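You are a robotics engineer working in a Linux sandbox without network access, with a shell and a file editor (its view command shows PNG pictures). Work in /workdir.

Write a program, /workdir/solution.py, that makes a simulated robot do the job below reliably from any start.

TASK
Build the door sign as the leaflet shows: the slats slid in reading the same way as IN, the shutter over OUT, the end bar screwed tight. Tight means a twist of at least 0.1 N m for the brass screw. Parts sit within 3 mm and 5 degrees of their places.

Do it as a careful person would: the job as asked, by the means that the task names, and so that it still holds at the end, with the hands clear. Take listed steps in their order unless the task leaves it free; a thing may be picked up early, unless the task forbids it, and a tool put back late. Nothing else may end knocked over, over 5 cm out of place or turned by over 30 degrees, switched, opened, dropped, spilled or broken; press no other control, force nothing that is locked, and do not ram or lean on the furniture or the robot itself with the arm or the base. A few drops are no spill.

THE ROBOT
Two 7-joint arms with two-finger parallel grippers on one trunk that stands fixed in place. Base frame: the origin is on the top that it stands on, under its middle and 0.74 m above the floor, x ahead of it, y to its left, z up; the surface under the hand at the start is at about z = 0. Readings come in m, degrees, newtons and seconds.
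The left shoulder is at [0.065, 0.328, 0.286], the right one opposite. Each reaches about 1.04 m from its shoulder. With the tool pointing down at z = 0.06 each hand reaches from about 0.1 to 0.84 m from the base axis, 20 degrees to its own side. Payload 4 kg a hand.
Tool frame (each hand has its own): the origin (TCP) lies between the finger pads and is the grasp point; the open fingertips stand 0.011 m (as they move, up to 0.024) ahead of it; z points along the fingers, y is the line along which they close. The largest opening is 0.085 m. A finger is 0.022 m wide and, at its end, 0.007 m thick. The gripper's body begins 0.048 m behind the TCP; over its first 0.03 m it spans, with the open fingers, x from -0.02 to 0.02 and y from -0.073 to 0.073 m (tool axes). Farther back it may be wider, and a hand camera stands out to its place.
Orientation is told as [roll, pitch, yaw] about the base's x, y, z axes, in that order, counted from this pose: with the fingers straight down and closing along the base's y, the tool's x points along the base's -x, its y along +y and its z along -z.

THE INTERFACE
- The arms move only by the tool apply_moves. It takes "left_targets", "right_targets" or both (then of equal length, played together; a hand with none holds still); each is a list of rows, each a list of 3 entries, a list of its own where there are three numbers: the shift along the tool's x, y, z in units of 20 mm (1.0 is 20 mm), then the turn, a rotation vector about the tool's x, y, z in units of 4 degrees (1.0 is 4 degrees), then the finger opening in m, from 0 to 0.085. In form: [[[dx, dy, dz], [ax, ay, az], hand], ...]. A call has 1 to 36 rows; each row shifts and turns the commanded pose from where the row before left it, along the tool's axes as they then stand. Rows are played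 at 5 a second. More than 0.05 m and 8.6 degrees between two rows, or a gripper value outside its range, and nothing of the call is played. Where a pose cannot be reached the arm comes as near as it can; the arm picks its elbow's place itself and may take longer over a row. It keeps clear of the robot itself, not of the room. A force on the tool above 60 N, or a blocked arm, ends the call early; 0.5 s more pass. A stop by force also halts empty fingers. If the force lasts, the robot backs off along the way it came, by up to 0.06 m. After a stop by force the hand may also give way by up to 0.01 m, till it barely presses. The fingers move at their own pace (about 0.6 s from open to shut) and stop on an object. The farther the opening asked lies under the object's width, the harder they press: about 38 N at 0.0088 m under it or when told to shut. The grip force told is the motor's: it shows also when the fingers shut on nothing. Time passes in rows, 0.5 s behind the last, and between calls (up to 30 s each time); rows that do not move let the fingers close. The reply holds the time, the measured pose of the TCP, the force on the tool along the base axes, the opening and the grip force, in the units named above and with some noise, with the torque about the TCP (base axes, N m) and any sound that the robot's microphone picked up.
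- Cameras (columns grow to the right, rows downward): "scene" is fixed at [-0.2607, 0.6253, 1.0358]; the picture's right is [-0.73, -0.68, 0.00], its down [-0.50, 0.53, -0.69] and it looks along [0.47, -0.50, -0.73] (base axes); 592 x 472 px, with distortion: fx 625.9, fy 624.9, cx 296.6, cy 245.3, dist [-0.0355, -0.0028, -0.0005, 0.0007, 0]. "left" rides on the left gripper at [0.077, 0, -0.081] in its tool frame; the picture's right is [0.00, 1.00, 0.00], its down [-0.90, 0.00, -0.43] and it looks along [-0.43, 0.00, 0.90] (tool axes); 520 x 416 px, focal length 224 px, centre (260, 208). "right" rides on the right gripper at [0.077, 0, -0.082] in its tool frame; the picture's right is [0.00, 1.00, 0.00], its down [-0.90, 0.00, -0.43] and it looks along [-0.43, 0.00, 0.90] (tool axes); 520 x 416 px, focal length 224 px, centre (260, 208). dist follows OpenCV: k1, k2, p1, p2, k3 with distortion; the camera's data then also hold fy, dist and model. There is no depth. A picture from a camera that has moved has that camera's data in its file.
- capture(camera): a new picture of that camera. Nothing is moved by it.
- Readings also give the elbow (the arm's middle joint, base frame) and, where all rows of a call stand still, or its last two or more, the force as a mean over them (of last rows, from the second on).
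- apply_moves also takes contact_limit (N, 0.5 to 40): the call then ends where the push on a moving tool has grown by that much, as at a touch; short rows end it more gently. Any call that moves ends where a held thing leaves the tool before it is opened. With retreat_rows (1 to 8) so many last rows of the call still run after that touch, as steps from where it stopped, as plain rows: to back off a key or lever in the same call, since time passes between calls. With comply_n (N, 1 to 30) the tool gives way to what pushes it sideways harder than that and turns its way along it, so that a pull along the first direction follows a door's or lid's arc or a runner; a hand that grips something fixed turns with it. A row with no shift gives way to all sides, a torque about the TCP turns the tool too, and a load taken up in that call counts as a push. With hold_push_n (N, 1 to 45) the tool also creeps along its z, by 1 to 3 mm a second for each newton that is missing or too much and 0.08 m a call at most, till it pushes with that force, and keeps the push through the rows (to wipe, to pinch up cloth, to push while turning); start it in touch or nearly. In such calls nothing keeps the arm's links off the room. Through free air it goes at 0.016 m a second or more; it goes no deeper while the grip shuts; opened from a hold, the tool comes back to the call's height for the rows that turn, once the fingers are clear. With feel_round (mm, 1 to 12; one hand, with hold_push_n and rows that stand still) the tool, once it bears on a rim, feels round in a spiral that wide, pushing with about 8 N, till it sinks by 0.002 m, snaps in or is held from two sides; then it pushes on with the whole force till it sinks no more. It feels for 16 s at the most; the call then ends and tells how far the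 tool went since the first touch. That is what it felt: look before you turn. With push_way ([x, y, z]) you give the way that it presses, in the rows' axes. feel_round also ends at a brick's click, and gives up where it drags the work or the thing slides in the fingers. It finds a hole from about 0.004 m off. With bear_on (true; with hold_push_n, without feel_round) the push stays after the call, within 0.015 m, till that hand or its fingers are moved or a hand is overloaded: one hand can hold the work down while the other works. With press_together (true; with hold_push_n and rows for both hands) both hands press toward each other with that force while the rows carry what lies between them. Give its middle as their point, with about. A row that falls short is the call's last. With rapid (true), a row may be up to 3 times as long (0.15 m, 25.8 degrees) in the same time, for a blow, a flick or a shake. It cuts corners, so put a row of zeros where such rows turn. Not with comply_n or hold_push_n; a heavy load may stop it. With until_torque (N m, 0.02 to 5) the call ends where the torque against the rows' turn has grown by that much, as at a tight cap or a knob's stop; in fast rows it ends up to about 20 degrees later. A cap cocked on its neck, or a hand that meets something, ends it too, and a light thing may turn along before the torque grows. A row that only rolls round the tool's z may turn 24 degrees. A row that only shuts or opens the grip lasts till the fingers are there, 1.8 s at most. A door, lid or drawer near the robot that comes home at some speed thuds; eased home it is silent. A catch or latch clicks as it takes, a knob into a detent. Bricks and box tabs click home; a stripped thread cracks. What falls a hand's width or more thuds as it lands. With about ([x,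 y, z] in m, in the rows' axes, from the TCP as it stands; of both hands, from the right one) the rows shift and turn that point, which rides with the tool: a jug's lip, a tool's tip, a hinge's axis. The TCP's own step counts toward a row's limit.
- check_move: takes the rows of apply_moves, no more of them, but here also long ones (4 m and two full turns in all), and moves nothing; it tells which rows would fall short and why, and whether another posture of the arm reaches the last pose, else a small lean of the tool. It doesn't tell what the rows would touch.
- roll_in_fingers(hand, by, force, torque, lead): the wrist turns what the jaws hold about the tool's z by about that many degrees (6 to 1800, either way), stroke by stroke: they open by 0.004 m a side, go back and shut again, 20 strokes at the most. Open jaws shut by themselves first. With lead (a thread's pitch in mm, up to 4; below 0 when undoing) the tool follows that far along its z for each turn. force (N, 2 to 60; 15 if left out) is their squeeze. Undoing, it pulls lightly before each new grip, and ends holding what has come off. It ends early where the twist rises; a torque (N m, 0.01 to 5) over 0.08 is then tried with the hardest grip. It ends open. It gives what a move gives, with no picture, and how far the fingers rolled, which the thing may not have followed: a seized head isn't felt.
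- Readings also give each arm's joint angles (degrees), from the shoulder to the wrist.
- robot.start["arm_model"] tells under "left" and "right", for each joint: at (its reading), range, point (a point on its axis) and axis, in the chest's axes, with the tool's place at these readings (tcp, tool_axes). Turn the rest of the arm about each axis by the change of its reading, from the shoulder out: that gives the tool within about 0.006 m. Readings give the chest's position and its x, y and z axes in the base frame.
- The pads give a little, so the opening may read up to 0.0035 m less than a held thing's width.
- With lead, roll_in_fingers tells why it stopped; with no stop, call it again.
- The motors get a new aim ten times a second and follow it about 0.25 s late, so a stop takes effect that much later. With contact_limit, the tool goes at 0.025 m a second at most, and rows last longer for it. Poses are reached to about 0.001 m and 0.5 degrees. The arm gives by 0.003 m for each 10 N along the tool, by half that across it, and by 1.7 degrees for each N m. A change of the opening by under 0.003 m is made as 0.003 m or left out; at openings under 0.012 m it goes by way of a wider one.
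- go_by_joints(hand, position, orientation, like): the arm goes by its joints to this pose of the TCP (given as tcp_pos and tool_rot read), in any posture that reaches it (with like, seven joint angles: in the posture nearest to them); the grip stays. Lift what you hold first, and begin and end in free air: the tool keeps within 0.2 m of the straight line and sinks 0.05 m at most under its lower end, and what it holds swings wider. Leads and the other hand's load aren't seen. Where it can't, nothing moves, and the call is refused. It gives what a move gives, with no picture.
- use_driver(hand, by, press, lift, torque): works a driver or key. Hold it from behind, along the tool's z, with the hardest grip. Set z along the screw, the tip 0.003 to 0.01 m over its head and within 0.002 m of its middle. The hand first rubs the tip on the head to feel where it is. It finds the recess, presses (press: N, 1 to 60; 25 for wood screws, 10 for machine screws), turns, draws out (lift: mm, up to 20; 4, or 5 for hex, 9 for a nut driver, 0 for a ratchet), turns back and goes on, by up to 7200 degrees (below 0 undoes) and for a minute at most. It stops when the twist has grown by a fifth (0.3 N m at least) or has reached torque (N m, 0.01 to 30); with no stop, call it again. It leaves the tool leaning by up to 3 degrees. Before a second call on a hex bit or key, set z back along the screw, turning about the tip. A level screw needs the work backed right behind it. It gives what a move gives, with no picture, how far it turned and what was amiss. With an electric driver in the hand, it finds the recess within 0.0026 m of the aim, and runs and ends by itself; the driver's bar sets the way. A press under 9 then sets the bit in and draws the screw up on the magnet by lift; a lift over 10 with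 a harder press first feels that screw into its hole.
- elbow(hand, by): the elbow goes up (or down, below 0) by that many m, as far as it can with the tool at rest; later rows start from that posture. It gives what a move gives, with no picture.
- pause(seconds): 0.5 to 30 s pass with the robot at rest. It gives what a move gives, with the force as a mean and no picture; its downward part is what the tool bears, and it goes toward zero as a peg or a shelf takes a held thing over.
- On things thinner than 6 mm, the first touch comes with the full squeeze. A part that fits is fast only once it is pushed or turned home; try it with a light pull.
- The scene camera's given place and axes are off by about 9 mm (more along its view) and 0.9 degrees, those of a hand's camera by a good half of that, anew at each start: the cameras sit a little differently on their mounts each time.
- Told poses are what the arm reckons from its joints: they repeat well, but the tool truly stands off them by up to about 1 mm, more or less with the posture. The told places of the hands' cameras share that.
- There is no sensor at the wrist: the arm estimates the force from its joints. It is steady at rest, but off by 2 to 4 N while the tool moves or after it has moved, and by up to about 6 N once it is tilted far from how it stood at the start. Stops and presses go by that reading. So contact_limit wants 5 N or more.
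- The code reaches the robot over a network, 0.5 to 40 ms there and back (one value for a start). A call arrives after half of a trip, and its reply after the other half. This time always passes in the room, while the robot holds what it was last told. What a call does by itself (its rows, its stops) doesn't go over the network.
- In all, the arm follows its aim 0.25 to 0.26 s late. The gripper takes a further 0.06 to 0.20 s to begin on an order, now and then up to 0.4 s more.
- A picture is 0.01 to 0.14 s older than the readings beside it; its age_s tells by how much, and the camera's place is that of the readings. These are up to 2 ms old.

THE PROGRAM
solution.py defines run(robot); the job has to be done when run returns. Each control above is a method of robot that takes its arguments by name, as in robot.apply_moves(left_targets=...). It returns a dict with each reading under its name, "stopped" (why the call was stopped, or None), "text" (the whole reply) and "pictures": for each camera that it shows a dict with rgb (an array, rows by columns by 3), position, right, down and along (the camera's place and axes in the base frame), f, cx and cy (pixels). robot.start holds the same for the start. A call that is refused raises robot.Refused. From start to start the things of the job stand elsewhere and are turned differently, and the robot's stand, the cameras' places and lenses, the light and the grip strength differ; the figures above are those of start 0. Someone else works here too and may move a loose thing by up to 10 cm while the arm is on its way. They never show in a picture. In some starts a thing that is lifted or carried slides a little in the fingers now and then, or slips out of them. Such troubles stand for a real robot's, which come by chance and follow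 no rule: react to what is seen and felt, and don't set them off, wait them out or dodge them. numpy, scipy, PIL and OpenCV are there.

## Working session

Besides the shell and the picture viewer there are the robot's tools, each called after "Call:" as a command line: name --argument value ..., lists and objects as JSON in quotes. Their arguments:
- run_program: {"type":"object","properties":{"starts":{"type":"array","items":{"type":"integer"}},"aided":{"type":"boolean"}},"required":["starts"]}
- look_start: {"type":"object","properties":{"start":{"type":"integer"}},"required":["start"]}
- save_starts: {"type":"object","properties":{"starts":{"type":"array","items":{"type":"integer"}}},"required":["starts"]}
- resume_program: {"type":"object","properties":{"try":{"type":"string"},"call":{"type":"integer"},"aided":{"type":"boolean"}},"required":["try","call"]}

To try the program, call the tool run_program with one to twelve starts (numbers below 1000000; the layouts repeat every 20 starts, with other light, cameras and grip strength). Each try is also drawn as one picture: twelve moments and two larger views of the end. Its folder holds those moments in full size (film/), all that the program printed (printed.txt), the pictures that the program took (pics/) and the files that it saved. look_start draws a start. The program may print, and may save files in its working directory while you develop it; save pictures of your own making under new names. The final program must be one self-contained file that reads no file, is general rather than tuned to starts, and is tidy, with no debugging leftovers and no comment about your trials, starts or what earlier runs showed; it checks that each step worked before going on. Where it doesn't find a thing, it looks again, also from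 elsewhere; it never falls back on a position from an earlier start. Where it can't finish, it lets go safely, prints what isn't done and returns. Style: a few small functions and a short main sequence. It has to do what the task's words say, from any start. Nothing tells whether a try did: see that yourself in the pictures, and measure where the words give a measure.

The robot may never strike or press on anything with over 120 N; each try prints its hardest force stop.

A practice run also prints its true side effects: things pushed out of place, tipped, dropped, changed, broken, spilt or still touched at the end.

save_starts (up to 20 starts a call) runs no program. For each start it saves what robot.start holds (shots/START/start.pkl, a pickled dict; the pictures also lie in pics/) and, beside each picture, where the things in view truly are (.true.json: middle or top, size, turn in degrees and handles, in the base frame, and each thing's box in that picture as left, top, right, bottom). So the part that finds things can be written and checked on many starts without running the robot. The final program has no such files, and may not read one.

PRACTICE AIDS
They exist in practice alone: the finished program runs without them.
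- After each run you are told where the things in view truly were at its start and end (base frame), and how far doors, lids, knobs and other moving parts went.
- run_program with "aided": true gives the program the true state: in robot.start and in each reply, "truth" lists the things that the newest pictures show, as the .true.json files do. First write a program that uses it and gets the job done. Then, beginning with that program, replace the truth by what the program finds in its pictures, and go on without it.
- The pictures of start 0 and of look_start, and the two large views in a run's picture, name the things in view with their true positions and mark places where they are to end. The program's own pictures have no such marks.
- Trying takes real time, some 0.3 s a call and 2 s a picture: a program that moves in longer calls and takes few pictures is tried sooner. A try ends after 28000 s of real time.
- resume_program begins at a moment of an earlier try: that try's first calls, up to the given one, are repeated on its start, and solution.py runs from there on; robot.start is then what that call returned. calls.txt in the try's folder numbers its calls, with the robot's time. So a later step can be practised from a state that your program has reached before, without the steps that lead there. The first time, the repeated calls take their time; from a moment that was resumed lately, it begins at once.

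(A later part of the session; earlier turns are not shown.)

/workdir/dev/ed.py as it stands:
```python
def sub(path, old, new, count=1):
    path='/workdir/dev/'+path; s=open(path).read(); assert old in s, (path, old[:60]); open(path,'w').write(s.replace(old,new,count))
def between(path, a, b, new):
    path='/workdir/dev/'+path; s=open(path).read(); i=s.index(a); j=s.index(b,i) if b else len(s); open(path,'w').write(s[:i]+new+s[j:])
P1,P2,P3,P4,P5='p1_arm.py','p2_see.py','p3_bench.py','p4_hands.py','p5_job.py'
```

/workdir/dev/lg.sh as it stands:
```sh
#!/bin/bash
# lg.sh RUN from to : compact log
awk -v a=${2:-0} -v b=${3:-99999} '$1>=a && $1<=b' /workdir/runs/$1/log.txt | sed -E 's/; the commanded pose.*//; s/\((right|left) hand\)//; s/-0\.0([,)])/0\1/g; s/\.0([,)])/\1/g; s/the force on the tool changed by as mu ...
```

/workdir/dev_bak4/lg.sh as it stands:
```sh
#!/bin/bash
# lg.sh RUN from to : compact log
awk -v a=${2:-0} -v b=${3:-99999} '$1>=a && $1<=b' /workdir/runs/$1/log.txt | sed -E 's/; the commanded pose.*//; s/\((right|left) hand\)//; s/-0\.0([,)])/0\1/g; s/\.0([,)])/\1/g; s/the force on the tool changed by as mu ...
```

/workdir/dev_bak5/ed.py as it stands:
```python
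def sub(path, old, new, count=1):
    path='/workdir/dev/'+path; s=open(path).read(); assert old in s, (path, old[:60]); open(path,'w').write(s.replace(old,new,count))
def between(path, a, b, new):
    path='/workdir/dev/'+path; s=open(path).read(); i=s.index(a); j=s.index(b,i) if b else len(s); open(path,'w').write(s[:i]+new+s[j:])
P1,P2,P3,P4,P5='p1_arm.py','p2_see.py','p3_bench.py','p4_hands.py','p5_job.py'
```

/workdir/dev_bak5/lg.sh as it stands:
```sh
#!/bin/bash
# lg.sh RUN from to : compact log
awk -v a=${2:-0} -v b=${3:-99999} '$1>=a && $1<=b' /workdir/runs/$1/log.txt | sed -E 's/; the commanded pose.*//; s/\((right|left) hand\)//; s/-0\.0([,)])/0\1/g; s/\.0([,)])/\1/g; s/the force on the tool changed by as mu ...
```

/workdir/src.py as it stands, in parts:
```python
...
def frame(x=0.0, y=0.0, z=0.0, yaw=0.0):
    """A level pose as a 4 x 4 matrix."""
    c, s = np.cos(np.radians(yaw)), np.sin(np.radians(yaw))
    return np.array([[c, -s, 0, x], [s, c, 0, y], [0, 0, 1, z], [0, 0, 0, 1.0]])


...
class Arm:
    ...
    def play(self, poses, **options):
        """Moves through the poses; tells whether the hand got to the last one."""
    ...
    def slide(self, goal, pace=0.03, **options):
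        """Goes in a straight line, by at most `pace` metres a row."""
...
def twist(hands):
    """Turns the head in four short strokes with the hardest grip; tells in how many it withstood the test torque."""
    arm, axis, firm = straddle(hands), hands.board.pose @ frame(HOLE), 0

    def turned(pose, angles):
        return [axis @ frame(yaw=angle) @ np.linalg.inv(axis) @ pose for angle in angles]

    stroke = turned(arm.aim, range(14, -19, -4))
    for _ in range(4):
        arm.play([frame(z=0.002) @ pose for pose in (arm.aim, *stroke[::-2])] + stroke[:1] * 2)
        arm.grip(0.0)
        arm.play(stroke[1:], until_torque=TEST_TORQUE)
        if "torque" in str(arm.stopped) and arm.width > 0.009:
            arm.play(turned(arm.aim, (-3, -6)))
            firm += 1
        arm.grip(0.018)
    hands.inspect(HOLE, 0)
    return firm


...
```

Call:
run_program --starts '[1,2,4,9,13,16,18,19]' --aided true

```text
start 1: the program ran to its end; ended at 85 s after 39 calls; force stops 0; side effects: none; picture: runs/036_start1/film.png
truly, at the start (base frame, m): door sign board middle [0.157, -0.571, 0.012], turned 113.0 degrees; name slat middle [0.436, -0.445, 0.006], turned -104.0 degrees; hours slat middle [0.306, -0.578, 0.006], turned -82.0 degrees; shutter middle [0.432, -0.586, 0.011], turned -5.0 degrees; end bar middle [0.325, -0.424, 0.008], turned 134.0 degrees; brass screw middle [0.398, -0.844, 0.004], turned -90.0 degrees; letter i middle [0.441, -0.04, 0.008], turned -110.0 degrees; steel parts dish middle [0.64, 0.08, 0.021], turned 90.0 degrees; letter a middle [0.433, 0.04, 0.008], turned -80.0 degrees; insulating tape middle [0.66, -0.09, 0.01], turned 90.0 degrees; letter e middle [0.433, -0.12, 0.008], turned -84.0 degrees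; letter m middle [0.441, 0.12, 0.008], turned -95.0 degrees; letter c middle [0.441, -0.199, 0.008], turned -104.0 degrees; screw holder middle [0.418, -0.735, 0.009], turned -90.0 degrees; letter s middle [0.433, 0.2, 0.008], turned -75.0 degrees; name board middle [0.298, 0.08, 0.013], turned -90.0 degrees
truly, at the end (base frame, m): door sign board middle [0.157, -0.571, 0.012], turned 113.0 degrees; name slat middle [0.436, -0.445, 0.006], turned -104.0 degrees; hours slat middle [0.306, -0.578, 0.006], turned -82.0 degrees; shutter middle [0.432, -0.586, 0.011], turned -5.0 degrees; end bar middle [0.325, -0.424, 0.008], turned 134.0 degrees; brass screw middle [0.398, -0.844, 0.004], turned -90.0 degrees; cross screwdriver middle [0.338, -0.293, 0.015], turned 162.0 degrees; letter l middle [0.433, 0.36, 0.008], turned -82.0 degrees
Stopped: the name slat could not be brought to the board. Not done: slide in the name slat, slide in the hours slat, slide the shutter over OUT, set the end bar, put in the screw, tighten the screw, make sure that the shutter still covers OUT

start 2: the program ran to its end; ended at 1124 s after 700 calls; force stops 0; side effects: none; picture: runs/036_start2/film.png
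truly, at the start (base frame, m): door sign board middle [0.196, 0.098, 0.012], turned 43.0 degrees; name slat middle [0.377, -0.029, 0.006], turned -132.0 degrees; hours slat middle [0.328, 0.067, 0.006], turned -146.0 degrees; shutter middle [0.08, -0.117, 0.011], turned -76.0 degrees; end bar middle [0.204, -0.158, 0.008], turned -121.0 degrees; brass screw middle [0.008, -0.08, 0.004], turned 68.0 degrees; leaflet middle [0.425, -0.185, 0.133], turned -135.0 degrees; cross screwdriver middle [0.351, 0.273, 0.015], turned 121.0 degrees; letter c middle [0.525, 0.183, 0.008], turned -149.0 degrees; letter e middle [0.575, 0.245, 0.008], turned -129.0 degrees; screw holder middle [0.129, -0.179, 0.009], turned -135.0 degrees; letter i middle [0.637, 0.296, 0.008], turned -155.0 degrees; letter a middle [0.688, 0.358, 0.008], turned -125.0 degrees; insulating tape middle [0.757, 0.106, 0.01], turned 45.0 degrees
truly, at the end (base frame, m): door sign board middle [0.118, 0.13, 0.012], turned -1.0 degrees; name slat middle [0.099, 0.166, 0.022], turned -1.0 degrees; hours slat middle [0.098, 0.13, 0.022], turned -1.0 degrees; shutter middle [0.057, 0.095, 0.027], turned 179.0 degrees; end bar middle [0.189, 0.129, 0.021], turned -1.0 degrees; brass screw middle [0.008, -0.08, 0.004], turned 68.0 degrees; mug middle [0.17, -0.467, 0.048], turned 85.0 degrees; screw holder middle [0.129, -0.179, 0.009], turned -135.0 degrees; cross screwdriver middle [0.351, 0.273, 0.015], turned 121.0 degrees
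Stopped: the end bar could not be brought to the board. Not done: set the end bar, put in the screw, tighten the screw, make sure that the shutter still covers OUT

start 4: the program ran to its end; ended at 722 s after 461 calls; force stops 0; side effects: none; picture: runs/036_start4/film.png
truly, at the start (base frame, m): door sign board middle [0.248, 0.118, 0.012], turned -105.0 degrees; name slat middle [0.471, 0.143, 0.006], turned -94.0 degrees; hours slat middle [0.38, 0.18, 0.006], turned -87.0 degrees; shutter middle [0.264, -0.073, 0.011], turned 113.0 degrees; end bar middle [0.365, -0.112, 0.008], turned -177.0 degrees; brass screw middle [0.352, -0.223, 0.004], turned 44.0 degrees; letter c middle [0.441, 0.401, 0.008], turned -104.0 degrees; screw holder middle [0.418, -0.135, 0.009], turned -90.0 degrees; letter e middle [0.433, 0.48, 0.008], turned -84.0 degrees; leaflet middle [0.626, 0.01, 0.133], turned -91.0 degrees; letter i middle [0.441, 0.56, 0.008], turned -110.0 degrees; insulating tape middle [0.66, 0.51, 0.01], turned 90.0 degrees; cross screwdriver middle [0.234, 0.342, 0.015], turned -144.0 degrees; letter a middle [0.433, 0.64, 0.008], turned -80.0 degrees; steel parts dish middle [0.64, 0.68, 0.021], turned 90.0 degrees
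truly, at the end (base frame, m): door sign board middle [0.232, 0.2, 0.012], turned -108.0 degrees; hours slat middle [0.239, 0.219, 0.022], turned -108.0 degrees; shutter middle [0.231, -0.011, 0.011], turned 150.0 degrees; end bar middle [0.365, -0.112, 0.008], turned -177.0 degrees; cross screwdriver middle [0.233, 0.343, 0.015], turned -153.0 degrees; name board middle [0.298, 0.68, 0.013], turned -90.0 degrees
Stopped: the shutter does not enter its track. Not done: slide the shutter over OUT, set the end bar, put in the screw, tighten the screw, make sure that the shutter still covers OUT

start 9: the program ran to its end; ended at 1086 s after 502 calls; force stops 0; side effects: none; picture: runs/036_start9/film.png
truly, at the start (base frame, m): door sign board middle [0.2, 0.006, 0.012], turned 59.0 degrees; name slat middle [0.465, 0.142, 0.006], turned 104.0 degrees; hours slat middle [0.383, 0.068, 0.006], turned -89.0 degrees; shutter middle [0.28, -0.307, 0.011], turned 117.0 degrees; end bar middle [0.48, -0.132, 0.008], turned 12.0 degrees; brass screw middle [0.442, 0.002, 0.004], turned 28.0 degrees; mug middle [0.65, -0.36, 0.048], turned 130.0 degrees; cross screwdriver middle [0.295, 0.234, 0.015], turned 180.0 degrees; leaflet middle [0.632, 0.02, 0.133], turned -90.0 degrees; screw holder middle [0.418, -0.185, 0.009], turned -90.0 degrees; letter c middle [0.441, 0.351, 0.008], turned -104.0 degrees; light switch rocker middle [0.736, -0.35, 0.553], turned to 7.0 degrees (shut -7.0, open 7.0); letter e middle [0.433, 0.43, 0.008], turned -84.0 degrees; letter i middle [0.441, 0.51, 0.008], turned -110.0 degrees
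truly, at the end (base frame, m): door sign board middle [0.141, -0.056, 0.012], turned 52.0 degrees; name slat middle [0.1, -0.05, 0.022], turned 52.0 degrees; hours slat middle [0.129, -0.072, 0.022], turned 52.0 degrees; end bar middle [0.184, -0.001, 0.018], turned 52.0 degrees; brass screw middle [0.184, -0.001, 0.017], turned 145.0 degrees; name board middle [0.298, 0.63, 0.013], turned -90.0 degrees; cross screwdriver middle [0.295, 0.234, 0.015], turned 180.0 degrees; letter a middle [0.433, 0.59, 0.008], turned -80.0 degrees; letter e middle [0.433, 0.43, 0.008], turned -84.0 degrees; letter i middle [0.441, 0.51, 0.008], turned -110.0 degrees
truly, parts that move: light switch rocker turns from -7 (shut) to 7 (open) degrees: 7 at the start, 7 to 7 on the way, 7 at the end
Stopped: row 2 steps farther than a row can; nothing moved. Not done: tighten the screw, make sure that the shutter still covers OUT

start 13: the program ran to its end; ended at 917 s after 449 calls; force stops 0; side effects: none; picture: runs/036_start13/film.png
truly, at the start (base frame, m): door sign board middle [0.28, 0.14, 0.012], turned -88.0 degrees; name slat middle [0.485, 0.167, 0.006], turned 100.0 degrees; hours slat middle [0.41, 0.181, 0.006], turned -95.0 degrees; shutter middle [0.262, -0.028, 0.011], turned 26.0 degrees; end bar middle [0.427, 0.033, 0.008], turned -78.0 degrees; brass screw middle [0.416, -0.038, 0.004], turned 159.0 degrees; screw holder middle [0.418, -0.135, 0.009], turned -90.0 degrees; letter c middle [0.441, 0.401, 0.008], turned -104.0 degrees; cross screwdriver middle [0.312, 0.301, 0.015], turned 177.0 degrees; leaflet middle [0.632, 0.07, 0.133], turned -90.0 degrees; letter e middle [0.433, 0.48, 0.008], turned -84.0 degrees; letter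 i middle [0.441, 0.56, 0.008], turned -110.0 degrees; letter a middle [0.433, 0.64, 0.008], turned -80.0 degrees; insulating tape middle [0.66, 0.51, 0.01], turned 90.0 degrees; name board middle [0.298, 0.68, 0.013], turned -90.0 degrees
truly, at the end (base frame, m): door sign board middle [0.199, 0.169, 0.012], turned -105.0 degrees; name slat middle [0.238, 0.178, 0.022], turned -105.0 degrees; hours slat middle [0.204, 0.188, 0.022], turned -104.0 degrees; shutter middle [0.179, 0.236, 0.027], turned 75.0 degrees; end bar middle [0.181, 0.101, 0.018], turned -105.0 degrees; brass screw middle [0.181, 0.101, 0.017], turned -112.0 degrees; name board middle [0.298, 0.68, 0.013], turned -90.0 degrees; cross screwdriver middle [0.312, 0.301, 0.015], turned 177.0 degrees; letter e middle [0.433, 0.48, 0.008], turned -84.0 degrees; letter i middle [0.441, 0.56, 0.008], turned -110.0 degrees; letter a middle [0.433, 0.64, 0.008], turned -80.0 degrees; letter c middle [0.441, 0.401, 0.008], turned -104.0 degrees
Stopped: row 2 steps farther than a row can; nothing moved. Not done: tighten the screw, make sure that the shutter still covers OUT

start 16: the program ran to its end; ended at 919 s after 411 calls; force stops 0; side effects: none; picture: runs/036_start16/film.png
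truly, at the start (base frame, m): door sign board middle [0.262, 0.093, 0.012], turned 89.0 degrees; name slat middle [0.434, -0.073, 0.006], turned -45.0 degrees; hours slat middle [0.39, 0.181, 0.006], turned -76.0 degrees; shutter middle [0.31, -0.319, 0.011], turned -63.0 degrees; end bar middle [0.291, -0.16, 0.008], turned 134.0 degrees; brass screw middle [0.267, -0.048, 0.004], turned -94.0 degrees; letter c middle [0.441, 0.351, 0.008], turned -104.0 degrees; letter e middle [0.433, 0.43, 0.008], turned -84.0 degrees; insulating tape middle [0.66, 0.46, 0.01], turned 90.0 degrees; letter i middle [0.441, 0.51, 0.008], turned -110.0 degrees; leaflet middle [0.631, 0.031, 0.133], turned -89.0 degrees; screw holder middle [0.418, -0.185, 0.009], turned -90.0 degrees; letter a middle [0.433, 0.59, 0.008], turned -80.0 degrees; steel parts dish middle [0.64, 0.63, 0.021], turned 90.0 degrees; cross screwdriver middle [0.264, 0.299, 0.015], turned -179.0 degrees; letter m middle [0.441, 0.67, 0.008], turned -95.0 degrees
truly, at the end (base frame, m): door sign board middle [0.215, 0.131, 0.012], turned 27.0 degrees; name slat middle [0.182, 0.154, 0.022], turned 27.0 degrees; hours slat middle [0.2, 0.123, 0.022], turned 27.0 degrees; shutter middle [0.178, 0.072, 0.027], turned -153.0 degrees; end bar middle [0.278, 0.162, 0.018], turned -153.0 degrees; brass screw middle [0.278, 0.162, 0.017], turned 93.0 degrees; name board middle [0.298, 0.63, 0.013], turned -90.0 degrees; cross screwdriver middle [0.264, 0.299, 0.015], turned -179.0 degrees; letter a middle [0.433, 0.59, 0.008], turned -80.0 degrees; letter e middle [0.433, 0.43, 0.008], turned -84.0 degrees; letter i middle [0.441, 0.51, 0.008], turned -110.0 degrees
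Stopped: row 2 steps farther than a row can; nothing moved. Not done: tighten the screw, make sure that the shutter still covers OUT

start 18: the program ran to its end; ended at 814 s after 376 calls; force stops 0; side effects: none; picture: runs/036_start18/film.png
truly, at the start (base frame, m): door sign board middle [0.179, 0.124, 0.012], turned 85.0 degrees; name slat middle [0.449, 0.158, 0.006], turned -126.0 degrees; hours slat middle [0.315, -0.001, 0.006], turned -78.0 degrees; shutter middle [0.453, -0.221, 0.011], turned 106.0 degrees; end bar middle [0.463, -0.026, 0.008], turned -175.0 degrees; brass screw middle [0.336, -0.193, 0.004], turned -100.0 degrees; screw holder middle [0.418, -0.135, 0.009], turned -90.0 degrees; leaflet middle [0.632, 0.07, 0.133], turned -90.0 degrees; letter c middle [0.441, 0.401, 0.008], turned -104.0 degrees; cross screwdriver middle [0.32, 0.295, 0.015], turned 176.0 degrees; letter e middle [0.433, 0.48, 0.008], turned -84.0 degrees; mug middle [0.65, -0.31, 0.048], turned 130.0 degrees; letter i middle [0.441, 0.56, 0.008], turned -110.0 degrees; insulating tape middle [0.66, 0.51, 0.01], turned 90.0 degrees
truly, at the end (base frame, m): door sign board middle [0.157, 0.105, 0.012], turned 25.0 degrees; name slat middle [0.123, 0.129, 0.022], turned 25.0 degrees; hours slat middle [0.138, 0.097, 0.022], turned 25.0 degrees; shutter middle [0.117, 0.048, 0.027], turned -155.0 degrees; end bar middle [0.22, 0.134, 0.018], turned -156.0 degrees; brass screw middle [0.22, 0.134, 0.017], turned 100.0 degrees; name board middle [0.298, 0.68, 0.013], turned -90.0 degrees; cross screwdriver middle [0.32, 0.295, 0.015], turned 176.0 degrees; letter e middle [0.433, 0.48, 0.008], turned -84.0 degrees; letter i middle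 [0.441, 0.56, 0.008], turned -110.0 degrees; letter a middle [0.433, 0.64, 0.008], turned -80.0 degrees; letter c middle [0.441, 0.401, 0.008], turned -104.0 degrees
Stopped: row 2 steps farther than a row can; nothing moved. Not done: tighten the screw, make sure that the shutter still covers OUT

start 19: the program ran to its end; ended at 340 s after 184 calls; force stops 0; side effects: none; picture: runs/036_start19/film.png
truly, at the start (base frame, m): door sign board middle [0.234, 0.022, 0.012], turned -92.0 degrees; name slat middle [0.456, 0.109, 0.006], turned -88.0 degrees; hours slat middle [0.35, 0.034, 0.006], turned -88.0 degrees; shutter middle [0.446, -0.14, 0.011], turned 61.0 degrees; end bar middle [0.198, -0.135, 0.008], turned -94.0 degrees; brass screw middle [0.501, -0.05, 0.004], turned -46.0 degrees; screw holder middle [0.418, -0.235, 0.009], turned -90.0 degrees; letter c middle [0.441, 0.301, 0.008], turned -104.0 degrees; leaflet middle [0.632, -0.03, 0.133], turned -90.0 degrees; mug middle [0.65, -0.41, 0.048], turned 130.0 degrees; cross screwdriver middle [0.244, 0.227, 0.015], turned 155.0 degrees; letter e middle [0.433, 0.38, 0.008], turned -84.0 degrees; letter i middle [0.441, 0.46, 0.008], turned -110.0 degrees; insulating tape middle [0.66, 0.41, 0.01], turned 90.0 degrees
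truly, at the end (base frame, m): door sign board middle [0.209, 0.029, 0.012], turned -61.0 degrees; name slat middle [0.231, 0.064, 0.022], turned -62.0 degrees; hours slat middle [0.2, 0.047, 0.022], turned -61.0 degrees; shutter middle [0.446, -0.14, 0.011], turned 61.0 degrees; end bar middle [0.198, -0.135, 0.008], turned -94.0 degrees; brass screw middle [0.501, -0.05, 0.004], turned -46.0 degrees; name board middle [0.298, 0.58, 0.013], turned -90.0 degrees; cross screwdriver middle [0.244, 0.227, 0.015], turned 155.0 degrees; letter a middle [0.433, 0.54, 0.008], turned -80.0 degrees; letter i middle [0.441, 0.46, 0.008], turned -110.0 degrees; letter e middle [0.433, 0.38, 0.008], turned -84.0 degrees
Stopped: the shutter could not be brought to the board. Not done: slide the shutter over OUT, set the end bar, put in the screw, tighten the screw, make sure that the shutter still covers OUT
```

```bash
cd /workdir; cd dev; python3 - <<'EOF'
from ed import *
sub(P5,'''        arm.play([frame(z=0.002) @ pose for pose in (arm.aim, *stroke[::-2])] + stroke[:1] * 2)
''','''        arm.slide(frame(z=0.002) @ arm.aim)
        arm.slide(frame(z=0.002) @ stroke[0])
        arm.slide(stroke[0])
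''')
EOF
cd ..; W=200 dev/lg.sh 036_start1 | tail -12; W=200 dev/lg.sh 036_start19 165 | tail -12;  W=200 dev/lg.sh 036_start4 | grep -v -E "confirm v[0-9]+ [a-z ]+ OK|locate .* OK|route|carry OK|pick OK|lower|carry [LR]|fetch" | sed -n '8,70p'
```

```text
34 63 locate [8] name slat [0.157, -0.572] 0.55 0.1 OK (435.7,-446.1,0,-103.8) true(-1.1,0,6,-0.2) tilt0
34 63 locate [8] hours slat [0.157, -0.572] 0.55 0.1 OK (306.3,-577.2,0,-82.4) true(0.8,-0.4,6,0.4) tilt0
34 63 locate [8] shutter [0.157, -0.572] 0.55 0.1 OK (432.6,-585.8,0,175.1) true(0.6,0.3,11,179.9) tilt0
34 63 locate [8] end bar [0.157, -0.572] 0.55 0.1 OK (324.7,-424.2,0,44.4) true(0.4,-0.1,8,179.6) tilt0
34 63 locate [8] screw [0.157, -0.572] 0.55 0.1 OK (409,-847.9,0,159) true(0.7,0.3,4,111) tilt82
34 63 clear_lane 
34 63 start_in_track name slat 0.03575 0.0005
34 63 fetch name slat [(145.3,35.8,44.5,180)]
34 63 detour name slat [(145.3,35.8,44.5,180)] -> [inf,None,None,None] 
36 80 settled [-0.327, -1.47, -0.9]
38 83 settled [-0.004, -1.019, -1.3]
39 85 END ho(-64.7,-134.4,6,165)
173 318 settled [1.828, 3.168, -1.119]
175 321 settled [1.228, 2.868, -0.7]
177 324 settled [0.998, 2.703, -1.3]
178 324 follow [v178] OK s0.83 (209.1,28.3,0,-61.3) true(-0.7,0.3,12,0.3) tilt0
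178 324 inspect 0.0593 0 -> v178 na(-19.9,36.2,22,-1) ho(-20.1,0.9,22,0) en(138.1,-89.1,8,57)
178 324 start_in_track shutter -0.03575 0.0005
178 324 fetch shutter [(105.5,-35.8,44.5,180)]
178 324 detour shutter [(105.5,-35.8,44.5,180)] -> [inf,None,None,None] 
180 331 settled [1.574, 3.17, -1.7]
182 334 settled [1.459, 2.956, -1.8]
184 340 settled [-0.1, 3.8, -2.7]
184 340 END na(-19.9,36.2,22,-1) ho(-20.1,0.9,22,0) en(138.1,-89.1,8,57)
56 119 settled [0.034, -2.088, -0.6]
59 125 settled [0.4, -1.839, -1.2]
62 127 settled [0.1, -1.139, -1.6]
64 133 settled [0.842, -1.464, -1.0]
67 138 settled [1.087, -1.155, -0.5]
68 138 calibrate -> [5] [2.479, -1.268, -5.309, -3.69, -5.765, 2.526](254.5,185.8,0,-105.1) true(-0.4,0.4,12,0.1) tilt0
68 138 clear_lane 
68 138 pick R board (0,0,38.7,180)
70 157 settled [0.324, -2.076, -1.562]
73 160 settled [-0.008, -1.814, -0.862]
76 164 settled [0.35, -1.384, -1.362]
78 167 settled [0.15, -1.684, -1.162]
82 171 settled [-0.076, -1.41, -1.0]
84 174 settled [0.524, -1.31, -1.7]
86 176 settled [0.117, -1.586, -1.9]
87 176 follow [v87] OK s0.77 (229.3,169.3,0,-104.9) true(0.1,0.7,12,-0.1) tilt0
87 176 inspect 0 0 -> v87 ho(-49.4,142,6,18)
87 176 start_in_track name slat 0.03575 0.0005
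87 176 pick R name slat (0,0,28,180)
89 181 settled [0.565, -2.396, -1.942]
92 184 settled [0.235, -2.094, -1.642]
95 187 settled [-0.029, -1.873, -2.542]
97 190 settled [-0.029, -1.473, -1.142]
100 193 settled [0.171, -1.973, -2.863]
102 198 settled [-0.201, -1.769, -2.063]
103 198 steady R v103 OK [[-0.25, 0.92], [0, 1.0], [0, 0.98], [0, 0.99], [0, 0.94]] true(0.2,0.5,5.9,-0.1) tilt 0
105 201 settled [-0.411, -1.268, -2.3]
108 206 settled [0.072, -1.847, -0.858]
109 206 follow [v109] OK s0.88 (230.2,169.3,0,-105.2) true(-0.6,-0.3,12,0.2) tilt0
109 206 steady R v109 OK [[-0.25, 0.94], [0, 0.99], [0, 0.98], [0, 0.99], [-0.25, 0.96]] true(-0.5,-0.3,4.9,0.4) tilt 0
111 210 settled [0.072, -1.847, -0.858]
113 212 settled [0.372, -1.247, -2.1]
113 212 push_home name slat 0.03575 0.1303
115 214 settled [-0.128, -1.847, -2.919]
117 217 settled [0.284, -1.446, -2.619]
119 221 settled [-0.316, -2.046, -2.319]
121 227 settled [0.07, -2.525, -2.619]
123 230 settled [0.277, -1.399, -2.819]
125 232 settled [0.277, -1.499, -3.2]
127 235 settled [0.083, -1.909, -3.2]
128 235 follow [v128] OK s0.97 (230,168.8,0,-105.1) true(-1.1,-0.3,12,0.1) tilt0
128 235 inspect 0.0593 0.03575 -> v128 na(-20.3,37,22,0) ho(-48.5,142.3,6,18)
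128 235 start_in_track hours slat 0 0.0005
128 235 pick R hours slat (0,0,28,180)
130 239 settled [0.582, -2.324, -3.042]
133 242 settled [-0.159, -2.198, -2.642]
136 245 settled [0.209, -1.754, -2.942]
138 248 settled [0.509, -1.154, -1.242]
141 252 settled [0.609, -1.854, -3.263]
143 258 settled [0.558, -1.874, -3.263]
144 258 steady R v144 OK [[0, 0.98], [0, 1.0], [0, 0.98], [0, 1.0], [-0.25, 0.98]] true(0.8,0.5,6.1,0.2) tilt 0
146 261 settled [-0.307, -1.534, -2.8]
148 264 settled [0.493, -1.134, -0.6]
150 268 settled [0.829, -1.187, -0.817]
151 268 follow [v151] OK s0.89 (230.1,169.5,0,-105.2) true(-0.5,-0.2,12,0.2) tilt0
151 268 steady R v151 OK [[0, 0.99], [0, 0.99], [0, 0.98], [0, 0.99], [-0.25, 0.97]] true(0.2,0.7,5,0.3) tilt 0
153 271 settled [1.029, -1.187, -0.717]
155 274 settled [0.129, -1.087, -3.1]
155 274 push_home hours slat 0 0.1299
157 276 settled [-0.271, -1.487, -3.519]
159 279 settled [-0.538, -2.042, -2.919]
161 282 settled [-0.038, -1.242, -3.319]
163 289 settled [-0.178, -1.272, -3.619]
```

```bash
cd /workdir; for s in 1 2 4 9 13 16 18 19; do echo "== $s: $(grep -c settled runs/036_start$s/log.txt) $(grep -E 'settled|  ! |^.{10} *! ' runs/036_start$s/log.txt | awk '{ if ($3=="!") printf "%s!%s ", $1, $4; else printf "%s ", $1 }' | cut -c1-420)"; done; W=200 dev/lg.sh 036_start4 0 56
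```

```text
== 1: 3 18 36 38 
== 2: 166 18 23 25 29 32 35 37 40 43 45 47 49 52 55 58 61 63 66 71 74 78 80 82 84 87 90 93 97 99 101 105 107 110 113 115 118 121 124 127 130 132 134 136 138 140 142 144 146 149 152 155 157 160 162 165 167 169 172 174 176 178 180 182 184 186 188 191 193 195 198 200 203 206 208 211 220 224 227 229 231 235 240 242 245 251 254 258 260 262 264 266 268 272 275 278 280 283 285 288 290 292 295 297 299 301 303 305 307 309 311 314 317 3
== 4: 85 49 51 53 56 59 62 64 67 70 73 76 78 82 84 86 89 92 95 97 100 102 105 108 111 113 115 117 119 121 123 125 127 130 133 136 138 141 143 146 148 150 153 155 157 159 161 163 165 167 169 172 174 176 193 195 197 199 201 203 205 208 211 213 216 218 221 223 225 226!r 253!r 265!r 294 295!r 311 314 316 320 323 325 327!r 373 384 387 391!r 422 427 430 435 437 441 452 454!r 
== 9: 101 21 40 42 45 48 51 53 56 59 61 63 67 70 73 75 77 91 99 103 106 109 112 114 117 118!r 132 134 136 138 141 144 146 149 151 153 155 157 159 161 163 169 192 196 199 201 203 206 209 211 213!l 242 247 249 251 253 255 257 259 262 264 266 268 270 272 275 278 280 282!l 290 292 294 297 299 302 304 307 309 311 334 337 339 342 351 354 360!l 367 369 371 379 381 384 385!r 390!r 392!r 394!r 396!r 398 400 402 404 407 410 413 415 418 
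== 13: 113 18 22 25 29 32 35 37 40 43 45 47 49 51 53 56 59 62 64 71 74 76 84 87 90 92 95 97 100 102 104 107 109 111 113 115 117 119 121 123 125 127 129 131 133 136 138 140 142 144 146 149 152 154 156!r 183 188 190 192 194!l 205 207 209 214 216 219 221 224 226 228 231 233 235 237 239 241 243 245 247 252 258 260 263 265 267 271 272!r 295 298 301 303 306 308 311 313 315 317 319 321 323 326 329 331 334 336 339 341 343 345 347 349 3
== 16: 116 18 22 24 26 30 33 36 38 41 44 46 48 51 53 56 59 62 64 67 70 73 76 78 81 83 85 87 90 93 96 98 101 103 106 108 110 113 115 117 119 121 123 125 127 129 132 135 138 140 143 145 148 150 152 155 157 159 161 163 165 167 169 171 174 176 178!r 180 182 184 187 190 192 195 197 200 203 206 208 210 212 214 216 218 220 222 225 228 231 233 236 238 240 244 246 248 250 252 267 269 273!r 279 281 283 285 288 291 293 296 298 301 303 304
== 18: 104 21 29 32 34 41 45 48 51 54 56 59 62 65 68 70 73 75 77 79 82 85 88 90 93 95 98 100 102 105 107 109 111 113 115 117 119 121 124 127 130 132 135 137 140 142 144 147 149 151 153 155 157 159 161 163 166 169 172 174 177 179 182 184 186 189 191 193 195 197 199 201 203 205 208 211 214 216 218 221 223 226 228 231 234 237 239 242 244 247 248!r 253!r 260 262 264 267 270 272 275 277!l 302 305 307 309 310!r 315!r 327 337 344 346 
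== 19: 62 18 21 23 40 42 44 46 49 52 55 57 60 63 65 67 69 71 73 78 88 90 92 94 96 99 102 104 107 109 112 114 116 119 121 123 125 127 129 131 133 135 138 141 144 146 149 151 154 156 158 161 163 165 167 169 171 173 175 177 180 182 184 
0 0 survey 
14 28 locate [6] board [0.3, 0.0] 0.85 0.15 OK (247.5,116.1,0,-108.9) true(-2,-0.1,12,3.9) tilt0
20 43 calibrate L
33 68 locate [v24] board [0.247, 0.116] 0.15 0.05 OK (240.2,118.9,0,-105.3) true(-68.6,-3.4,12,0.3) tilt0
33 68 locate [v26] board [0.24, 0.119] 0.15 0.05 OK (253.9,148.1,0,-105.9) true(-36.7,-9.3,12,0.9) tilt0
33 68 locate [v28] board [0.254, 0.148] 0.15 0.05 OK (247.2,188.6,0,-105.5) true(0.4,8.2,12,0.5) tilt0
33 68 locate [v31] board [0.247, 0.189] 0.15 0.05 OK (261.5,189.7,0,-105.6) true(5.3,-5.2,12,0.6) tilt0
33 68 locate [v33] board [0.261, 0.19] 0.15 0.05 OK (251,194.6,0,-105.5) true(7.2,6.2,12,0.5) tilt0
44 88 locate [v35] board [0.251, 0.195] 0.15 0.05 OK (247.5,184.6,0,-105.4) true(-3.3,6.8,12,0.4) tilt0
44 88 locate [v37] board [0.248, 0.185] 0.15 0.05 OK (259,179.1,0,-105.6) true(-5.6,-5.7,12,0.6) tilt0
44 88 locate [v39] board [0.259, 0.179] 0.15 0.05 OK (249.4,188.3,0,-105.4) true(0.7,6,12,0.4) tilt0
44 88 locate [v42] board [0.249, 0.188] 0.15 0.05 OK (260.2,191.7,0,-105.4) true(6.9,-3.5,12,0.4) tilt0
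44 88 locate [v44] board [0.26, 0.192] 0.15 0.05 OK (248.8,191.2,0,-105.1) true(3.4,7.4,12,0.1) tilt0
44 88 calibrate -> [5] [-2.971, -3.16, -5.535, -8.297, 0.451, 1.933](254.8,186.1,0,-105.3) true(0.1,0.2,12,0.3) tilt0
44 88 calibrate R
49 106 settled [0.289, -2.075, 0.4]
51 109 settled [0.502, -1.641, 0.4]
53 113 settled [0.18, -1.695, -0.4]
56 119 settled [0.034, -2.088, -0.6]
```

```bash
cd /workdir; wc -l dev/p*.py; cat dev/p1_arm.py
```

```text
  210 dev/p1_arm.py
  302 dev/p2_see.py
  104 dev/p3_bench.py
  322 dev/p4_hands.py
  197 dev/p5_job.py
 1135 total
from collections import namedtuple
from itertools import product

import cv2
import numpy as np
from scipy.optimize import least_squares
from scipy.spatial.transform import Rotation

UPPER_ARM, FOREARM, HAND, SHOULDER_Z = 0.4208, 0.3143, 0.310, 0.286

# The board's frame: x runs as the words read, from the closed end to the mouth; z = 0 is the bench.
TRACK, CLOSED_END, MOUTH, HOLE = 0.03575, -0.0993, 0.060, 0.070
POCKET_FLOOR, FACE, BAR_TOP = 0.0103, 0.016, 0.026
# The twist that the screw has to withstand: 0.1 N m and a margin for the error of the reading.
TEST_TORQUE = 0.12


class Unfinished(Exception):
    """The job cannot go on."""


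def frame(x=0.0, y=0.0, z=0.0, yaw=0.0):
    """A level pose as a 4 x 4 matrix."""
    c, s = np.cos(np.radians(yaw)), np.sin(np.radians(yaw))
    return np.array([[c, -s, 0, x], [s, c, 0, y], [0, 0, 1, z], [0, 0, 0, 1.0]])


def pitch(angle):
    """A turn about y that dips the x axis."""
    c, s = np.cos(np.radians(angle)), np.sin(np.radians(angle))
    return np.array([[c, 0, s, 0], [0, 1, 0, 0], [-s, 0, c, 0], [0, 0, 0, 1.0]])


def pointing(lean=0.0):
    """The tool pointing down with its camera on the +x side, the fingers leaning that way."""
    return pitch(-lean) @ np.diag([1.0, -1.0, -1.0, 1.0])


def moved(pose, points):
    """The points carried by a pose, or by each of a stack of poses."""
    return np.asarray(points) @ pose[..., :3, :3].swapaxes(-1, -2) + (pose[:, None, :3, 3] if pose.ndim > 2 else pose[:3, 3])


def wrap(angle):
    return (angle + 180) % 360 - 180


def bearing(vector):
    return np.degrees(np.arctan2(vector[1], vector[0]))


def heading(pose):
    return bearing(pose[:2, 0])


def fingertip(opening):
    """How far the fingertips stand ahead of the TCP."""
    return 0.0106 + 0.057 * (np.sqrt(1 - (0.65 - (0.085 - opening) / 0.114) ** 2) - 0.76)


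class Arm:
    def __init__(self, robot, side):
        self.robot, self.side = robot, side
        self.sign = 1 if side == "left" else -1
        self.base = np.array(robot.start["arm_model"][side]["point"][0][:2])
        self.note(robot.start)
        self.aim, self.opening = self.pose, 0.085
        camera = robot.start["pictures"][side]
        self.lever = np.array([camera["right"], camera["down"], camera["along"]]) @ (camera["position"] - self.pose[:3, 3])
        self.mount = np.zeros(6)
        self.parked, self.knocks = False, 0
        self.load = self.held = self.reference = None

    def note(self, reply):
        self.reply, self.stopped = reply, reply["stopped"]
        self.width = reply[self.side + "_grip_width"]
        self.pose = frame(*reply[self.side + "_tcp_pos"])
        turn = Rotation.from_euler("xyz", reply[self.side + "_tool_rot"], degrees=True)
        self.pose[:3, :3] = turn.as_matrix() @ np.diag([-1.0, 1.0, -1.0])

    def joints(self, pose):
        """Joint angles that reach the pose with the elbow straight up, or None."""
        span = moved(pose, [0, 0, -HAND]) - [*self.base, SHOULDER_Z]
        length = np.linalg.norm(span)
        if not 0.252 < length < 0.725:
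            return None
        elbow = np.arccos((length**2 - UPPER_ARM**2 - FOREARM**2) / (2 * UPPER_ARM * FOREARM))
        shoulder = np.arccos(span[2] / length) - np.arcsin(FOREARM * np.sin(elbow) / length)
        swing = np.arctan2(span[1], span[0])
        wrist = Rotation.from_euler("ZY", [swing, shoulder + elbow]).as_matrix().T @ pose[:3, :3]
        roll, bend = np.arctan2(wrist[1, 2], wrist[0, 2]), np.arccos(np.clip(wrist[2, 2], -1, 1))
        twist = np.arctan2(-wrist[2, 1], wrist[2, 0])
        return np.degrees([swing, shoulder, 0, elbow, roll, bend, twist]) * [-self.sign, 1, 1, 1, self.sign, 1, self.sign]

    def strain(self, *poses):
        """0 where the arm reaches all poses at ease, more towards its limits, inf beyond them."""
        worst = 0.0
        for pose in poses:
            q = self.joints(pose)
            if q is None or not 18 < q[5] < 112 or abs(q[4]) > 95 or abs(q[6]) > 168:
                return np.inf
            worst = max(worst, (abs(q[6]) - 115) / 30, (q[3] - 130) / 20, (35 - q[3]) / 20)
        return worst

    def play(self, poses, **options):
        """Moves through the poses; tells whether the hand got to the last one."""
        rows = []
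        for pose in poses:
            step = np.linalg.inv(self.aim) @ pose
            turn = Rotation.from_matrix(step[:3, :3]).as_rotvec(degrees=True)
            rows.append([(step[:3, 3] / 0.02).tolist(), (turn / 4).tolist(), self.opening])
            self.aim = pose
        for first in range(0, len(rows), 36):
            self.note(self.robot.apply_moves(**{self.side + "_targets": rows[first:first + 36]}, **options))
            if self.stopped:
                break
        if not self.stopped and np.linalg.norm((self.aim - self.pose)[:3, 3]) > 0.0015:
            self.note(self.robot.apply_moves(**{self.side + "_targets": [[[0, 0, 0], [0, 0, 0], self.opening]] * 5}))
        miss = np.linalg.inv(self.aim) @ self.pose
        arrived = np.linalg.norm(miss[:3, 3]) < 0.005 and np.trace(miss[:3, :3]) > 2.997
        if self.stopped or not arrived:
            self.aim = self.pose
        if "passed its limit" in str(self.stopped):
            self.knocks += 1
            if self.knocks > 1:
                raise Unfinished("something unseen is in the " + self.side + " arm's way")
        return arrived and not self.stopped

    def slide(self, goal, pace=0.03, **options):
        """Goes in a straight line, by at most `pace` metres a row."""
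        shift = goal[:3, 3] - self.aim[:3, 3]
        turn = Rotation.from_matrix(self.aim[:3, :3].T @ goal[:3, :3]).as_rotvec()
        count = int(max(np.linalg.norm(shift) / pace, np.linalg.norm(turn) / (4 * pace))) + 1
        poses = []
        for t in np.arange(1, count + 1) / count:
            poses.append(frame(*self.aim[:3, 3] + t * shift))
            poses[-1][:3, :3] = self.aim[:3, :3] @ Rotation.from_rotvec(t * turn).as_matrix()
        return self.play(poses + [goal], **options)

    def polar(self, pose):
        """Radius, azimuth, height, twist and lean of a tool pose, as seen from the arm's base."""
        out = pose[:2, 3] - self.base
        lean = np.degrees(np.arcsin(pose[2, 0]))
        return np.array([np.linalg.norm(out), bearing(out), pose[2, 3], wrap(heading(pose) - bearing(out)), lean])

    def at(self, radius, azimuth, height, twist, lean=0.0):
        return frame(*self.base, height, azimuth) @ frame(radius, yaw=twist) @ pointing(lean)

    def sweep(self, goal, pace, bow=np.zeros(5)):
        """Poses that swing round the base to the goal, so that the wrist never has to pass its stop."""
        start, end = self.polar(self.aim), self.polar(goal)
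        most = abs(end - start) + 4 * abs(bow)
        length = np.linalg.norm([most[0], np.radians(most[1]) * max(start[0], end[0]), most[2]])
        turn = np.hypot(abs((end - start)[[1, 3]].sum()) + 4 * abs(bow[[1, 3]].sum()), most[4])
        shares = np.linspace(0, 1, int(max(length / pace, turn / 7.5)) + 2)[1:]
        return np.array([self.at(*start + (end - start) * t + 4 * t * (1 - t) * bow) for t in shares])

    def travel(self, goal, bow=np.zeros(5)):
        return self.play([*self.sweep(goal, 0.04, bow), goal])

    def grip(self, opening):
        self.opening = opening
        return self.play([self.aim])

    def release(self):
        self.grip(self.load.width + 0.011)
        self.load = None

    def squared(self, pose, grip):
        """Where a thing that lay at the pose is once the fingers have centred it and turned it square."""
        square = frame(yaw=heading(self.pose) - heading(pose @ grip)) @ pose
        square[:3, 3] = pose[:3, 3]
        return square @ frame(0, square[:3, 1] @ (self.pose - square)[:3, 3])

    def lifted(self, tool, height):
        """The tool pose shifted so that the lowest point of its load is at the height."""
        return frame(z=height - moved(tool @ self.held, self.load.corners)[:, 2].min()) @ tool

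    def tool_for(self, pose):
        """Where the tool has to be for its load to be at the pose."""
        return pose @ np.linalg.inv(self.held)

    def rise(self, height):
        if self.aim[2, 3] < height - 0.005:
            self.slide(frame(z=height - self.aim[2, 3]) @ self.aim, 0.02)

    def untangle(self):
        """Goes from the starting posture to one with the elbow up, above the same part of the bench."""
        radius, azimuth = self.polar(self.aim)[:2]
        goal = self.at(min(radius, 0.42), azimuth, 0.33, 0)
        self.note(self.robot.go_by_joints(hand=self.side, position=goal[:3, 3].tolist(), orientation=[0, 0, wrap(azimuth + 180)],
                                          like=self.joints(goal).tolist()))
        self.aim = self.pose

    def park(self):
        """Folds the arm close to its base and swings it aside."""
        if not self.parked:
            azimuth = self.polar(self.aim)[1]
            self.rise(0.12)
            self.travel(self.at(0.28, azimuth, 0.22, 90 * self.sign))
            self.travel(self.at(0.175, azimuth, 0.22, 90 * self.sign))
            self.travel(self.at(0.175, 90 * self.sign, 0.22, 90 * self.sign))
            self.parked = True

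    def unpark(self, goal):
        if self.parked:
            azimuth = self.polar(goal)[1]
            self.travel(self.at(0.175, azimuth, 0.22, 90 * self.sign))
            self.travel(self.at(0.28, azimuth, 0.22, 90 * self.sign))
            self.parked = False
```

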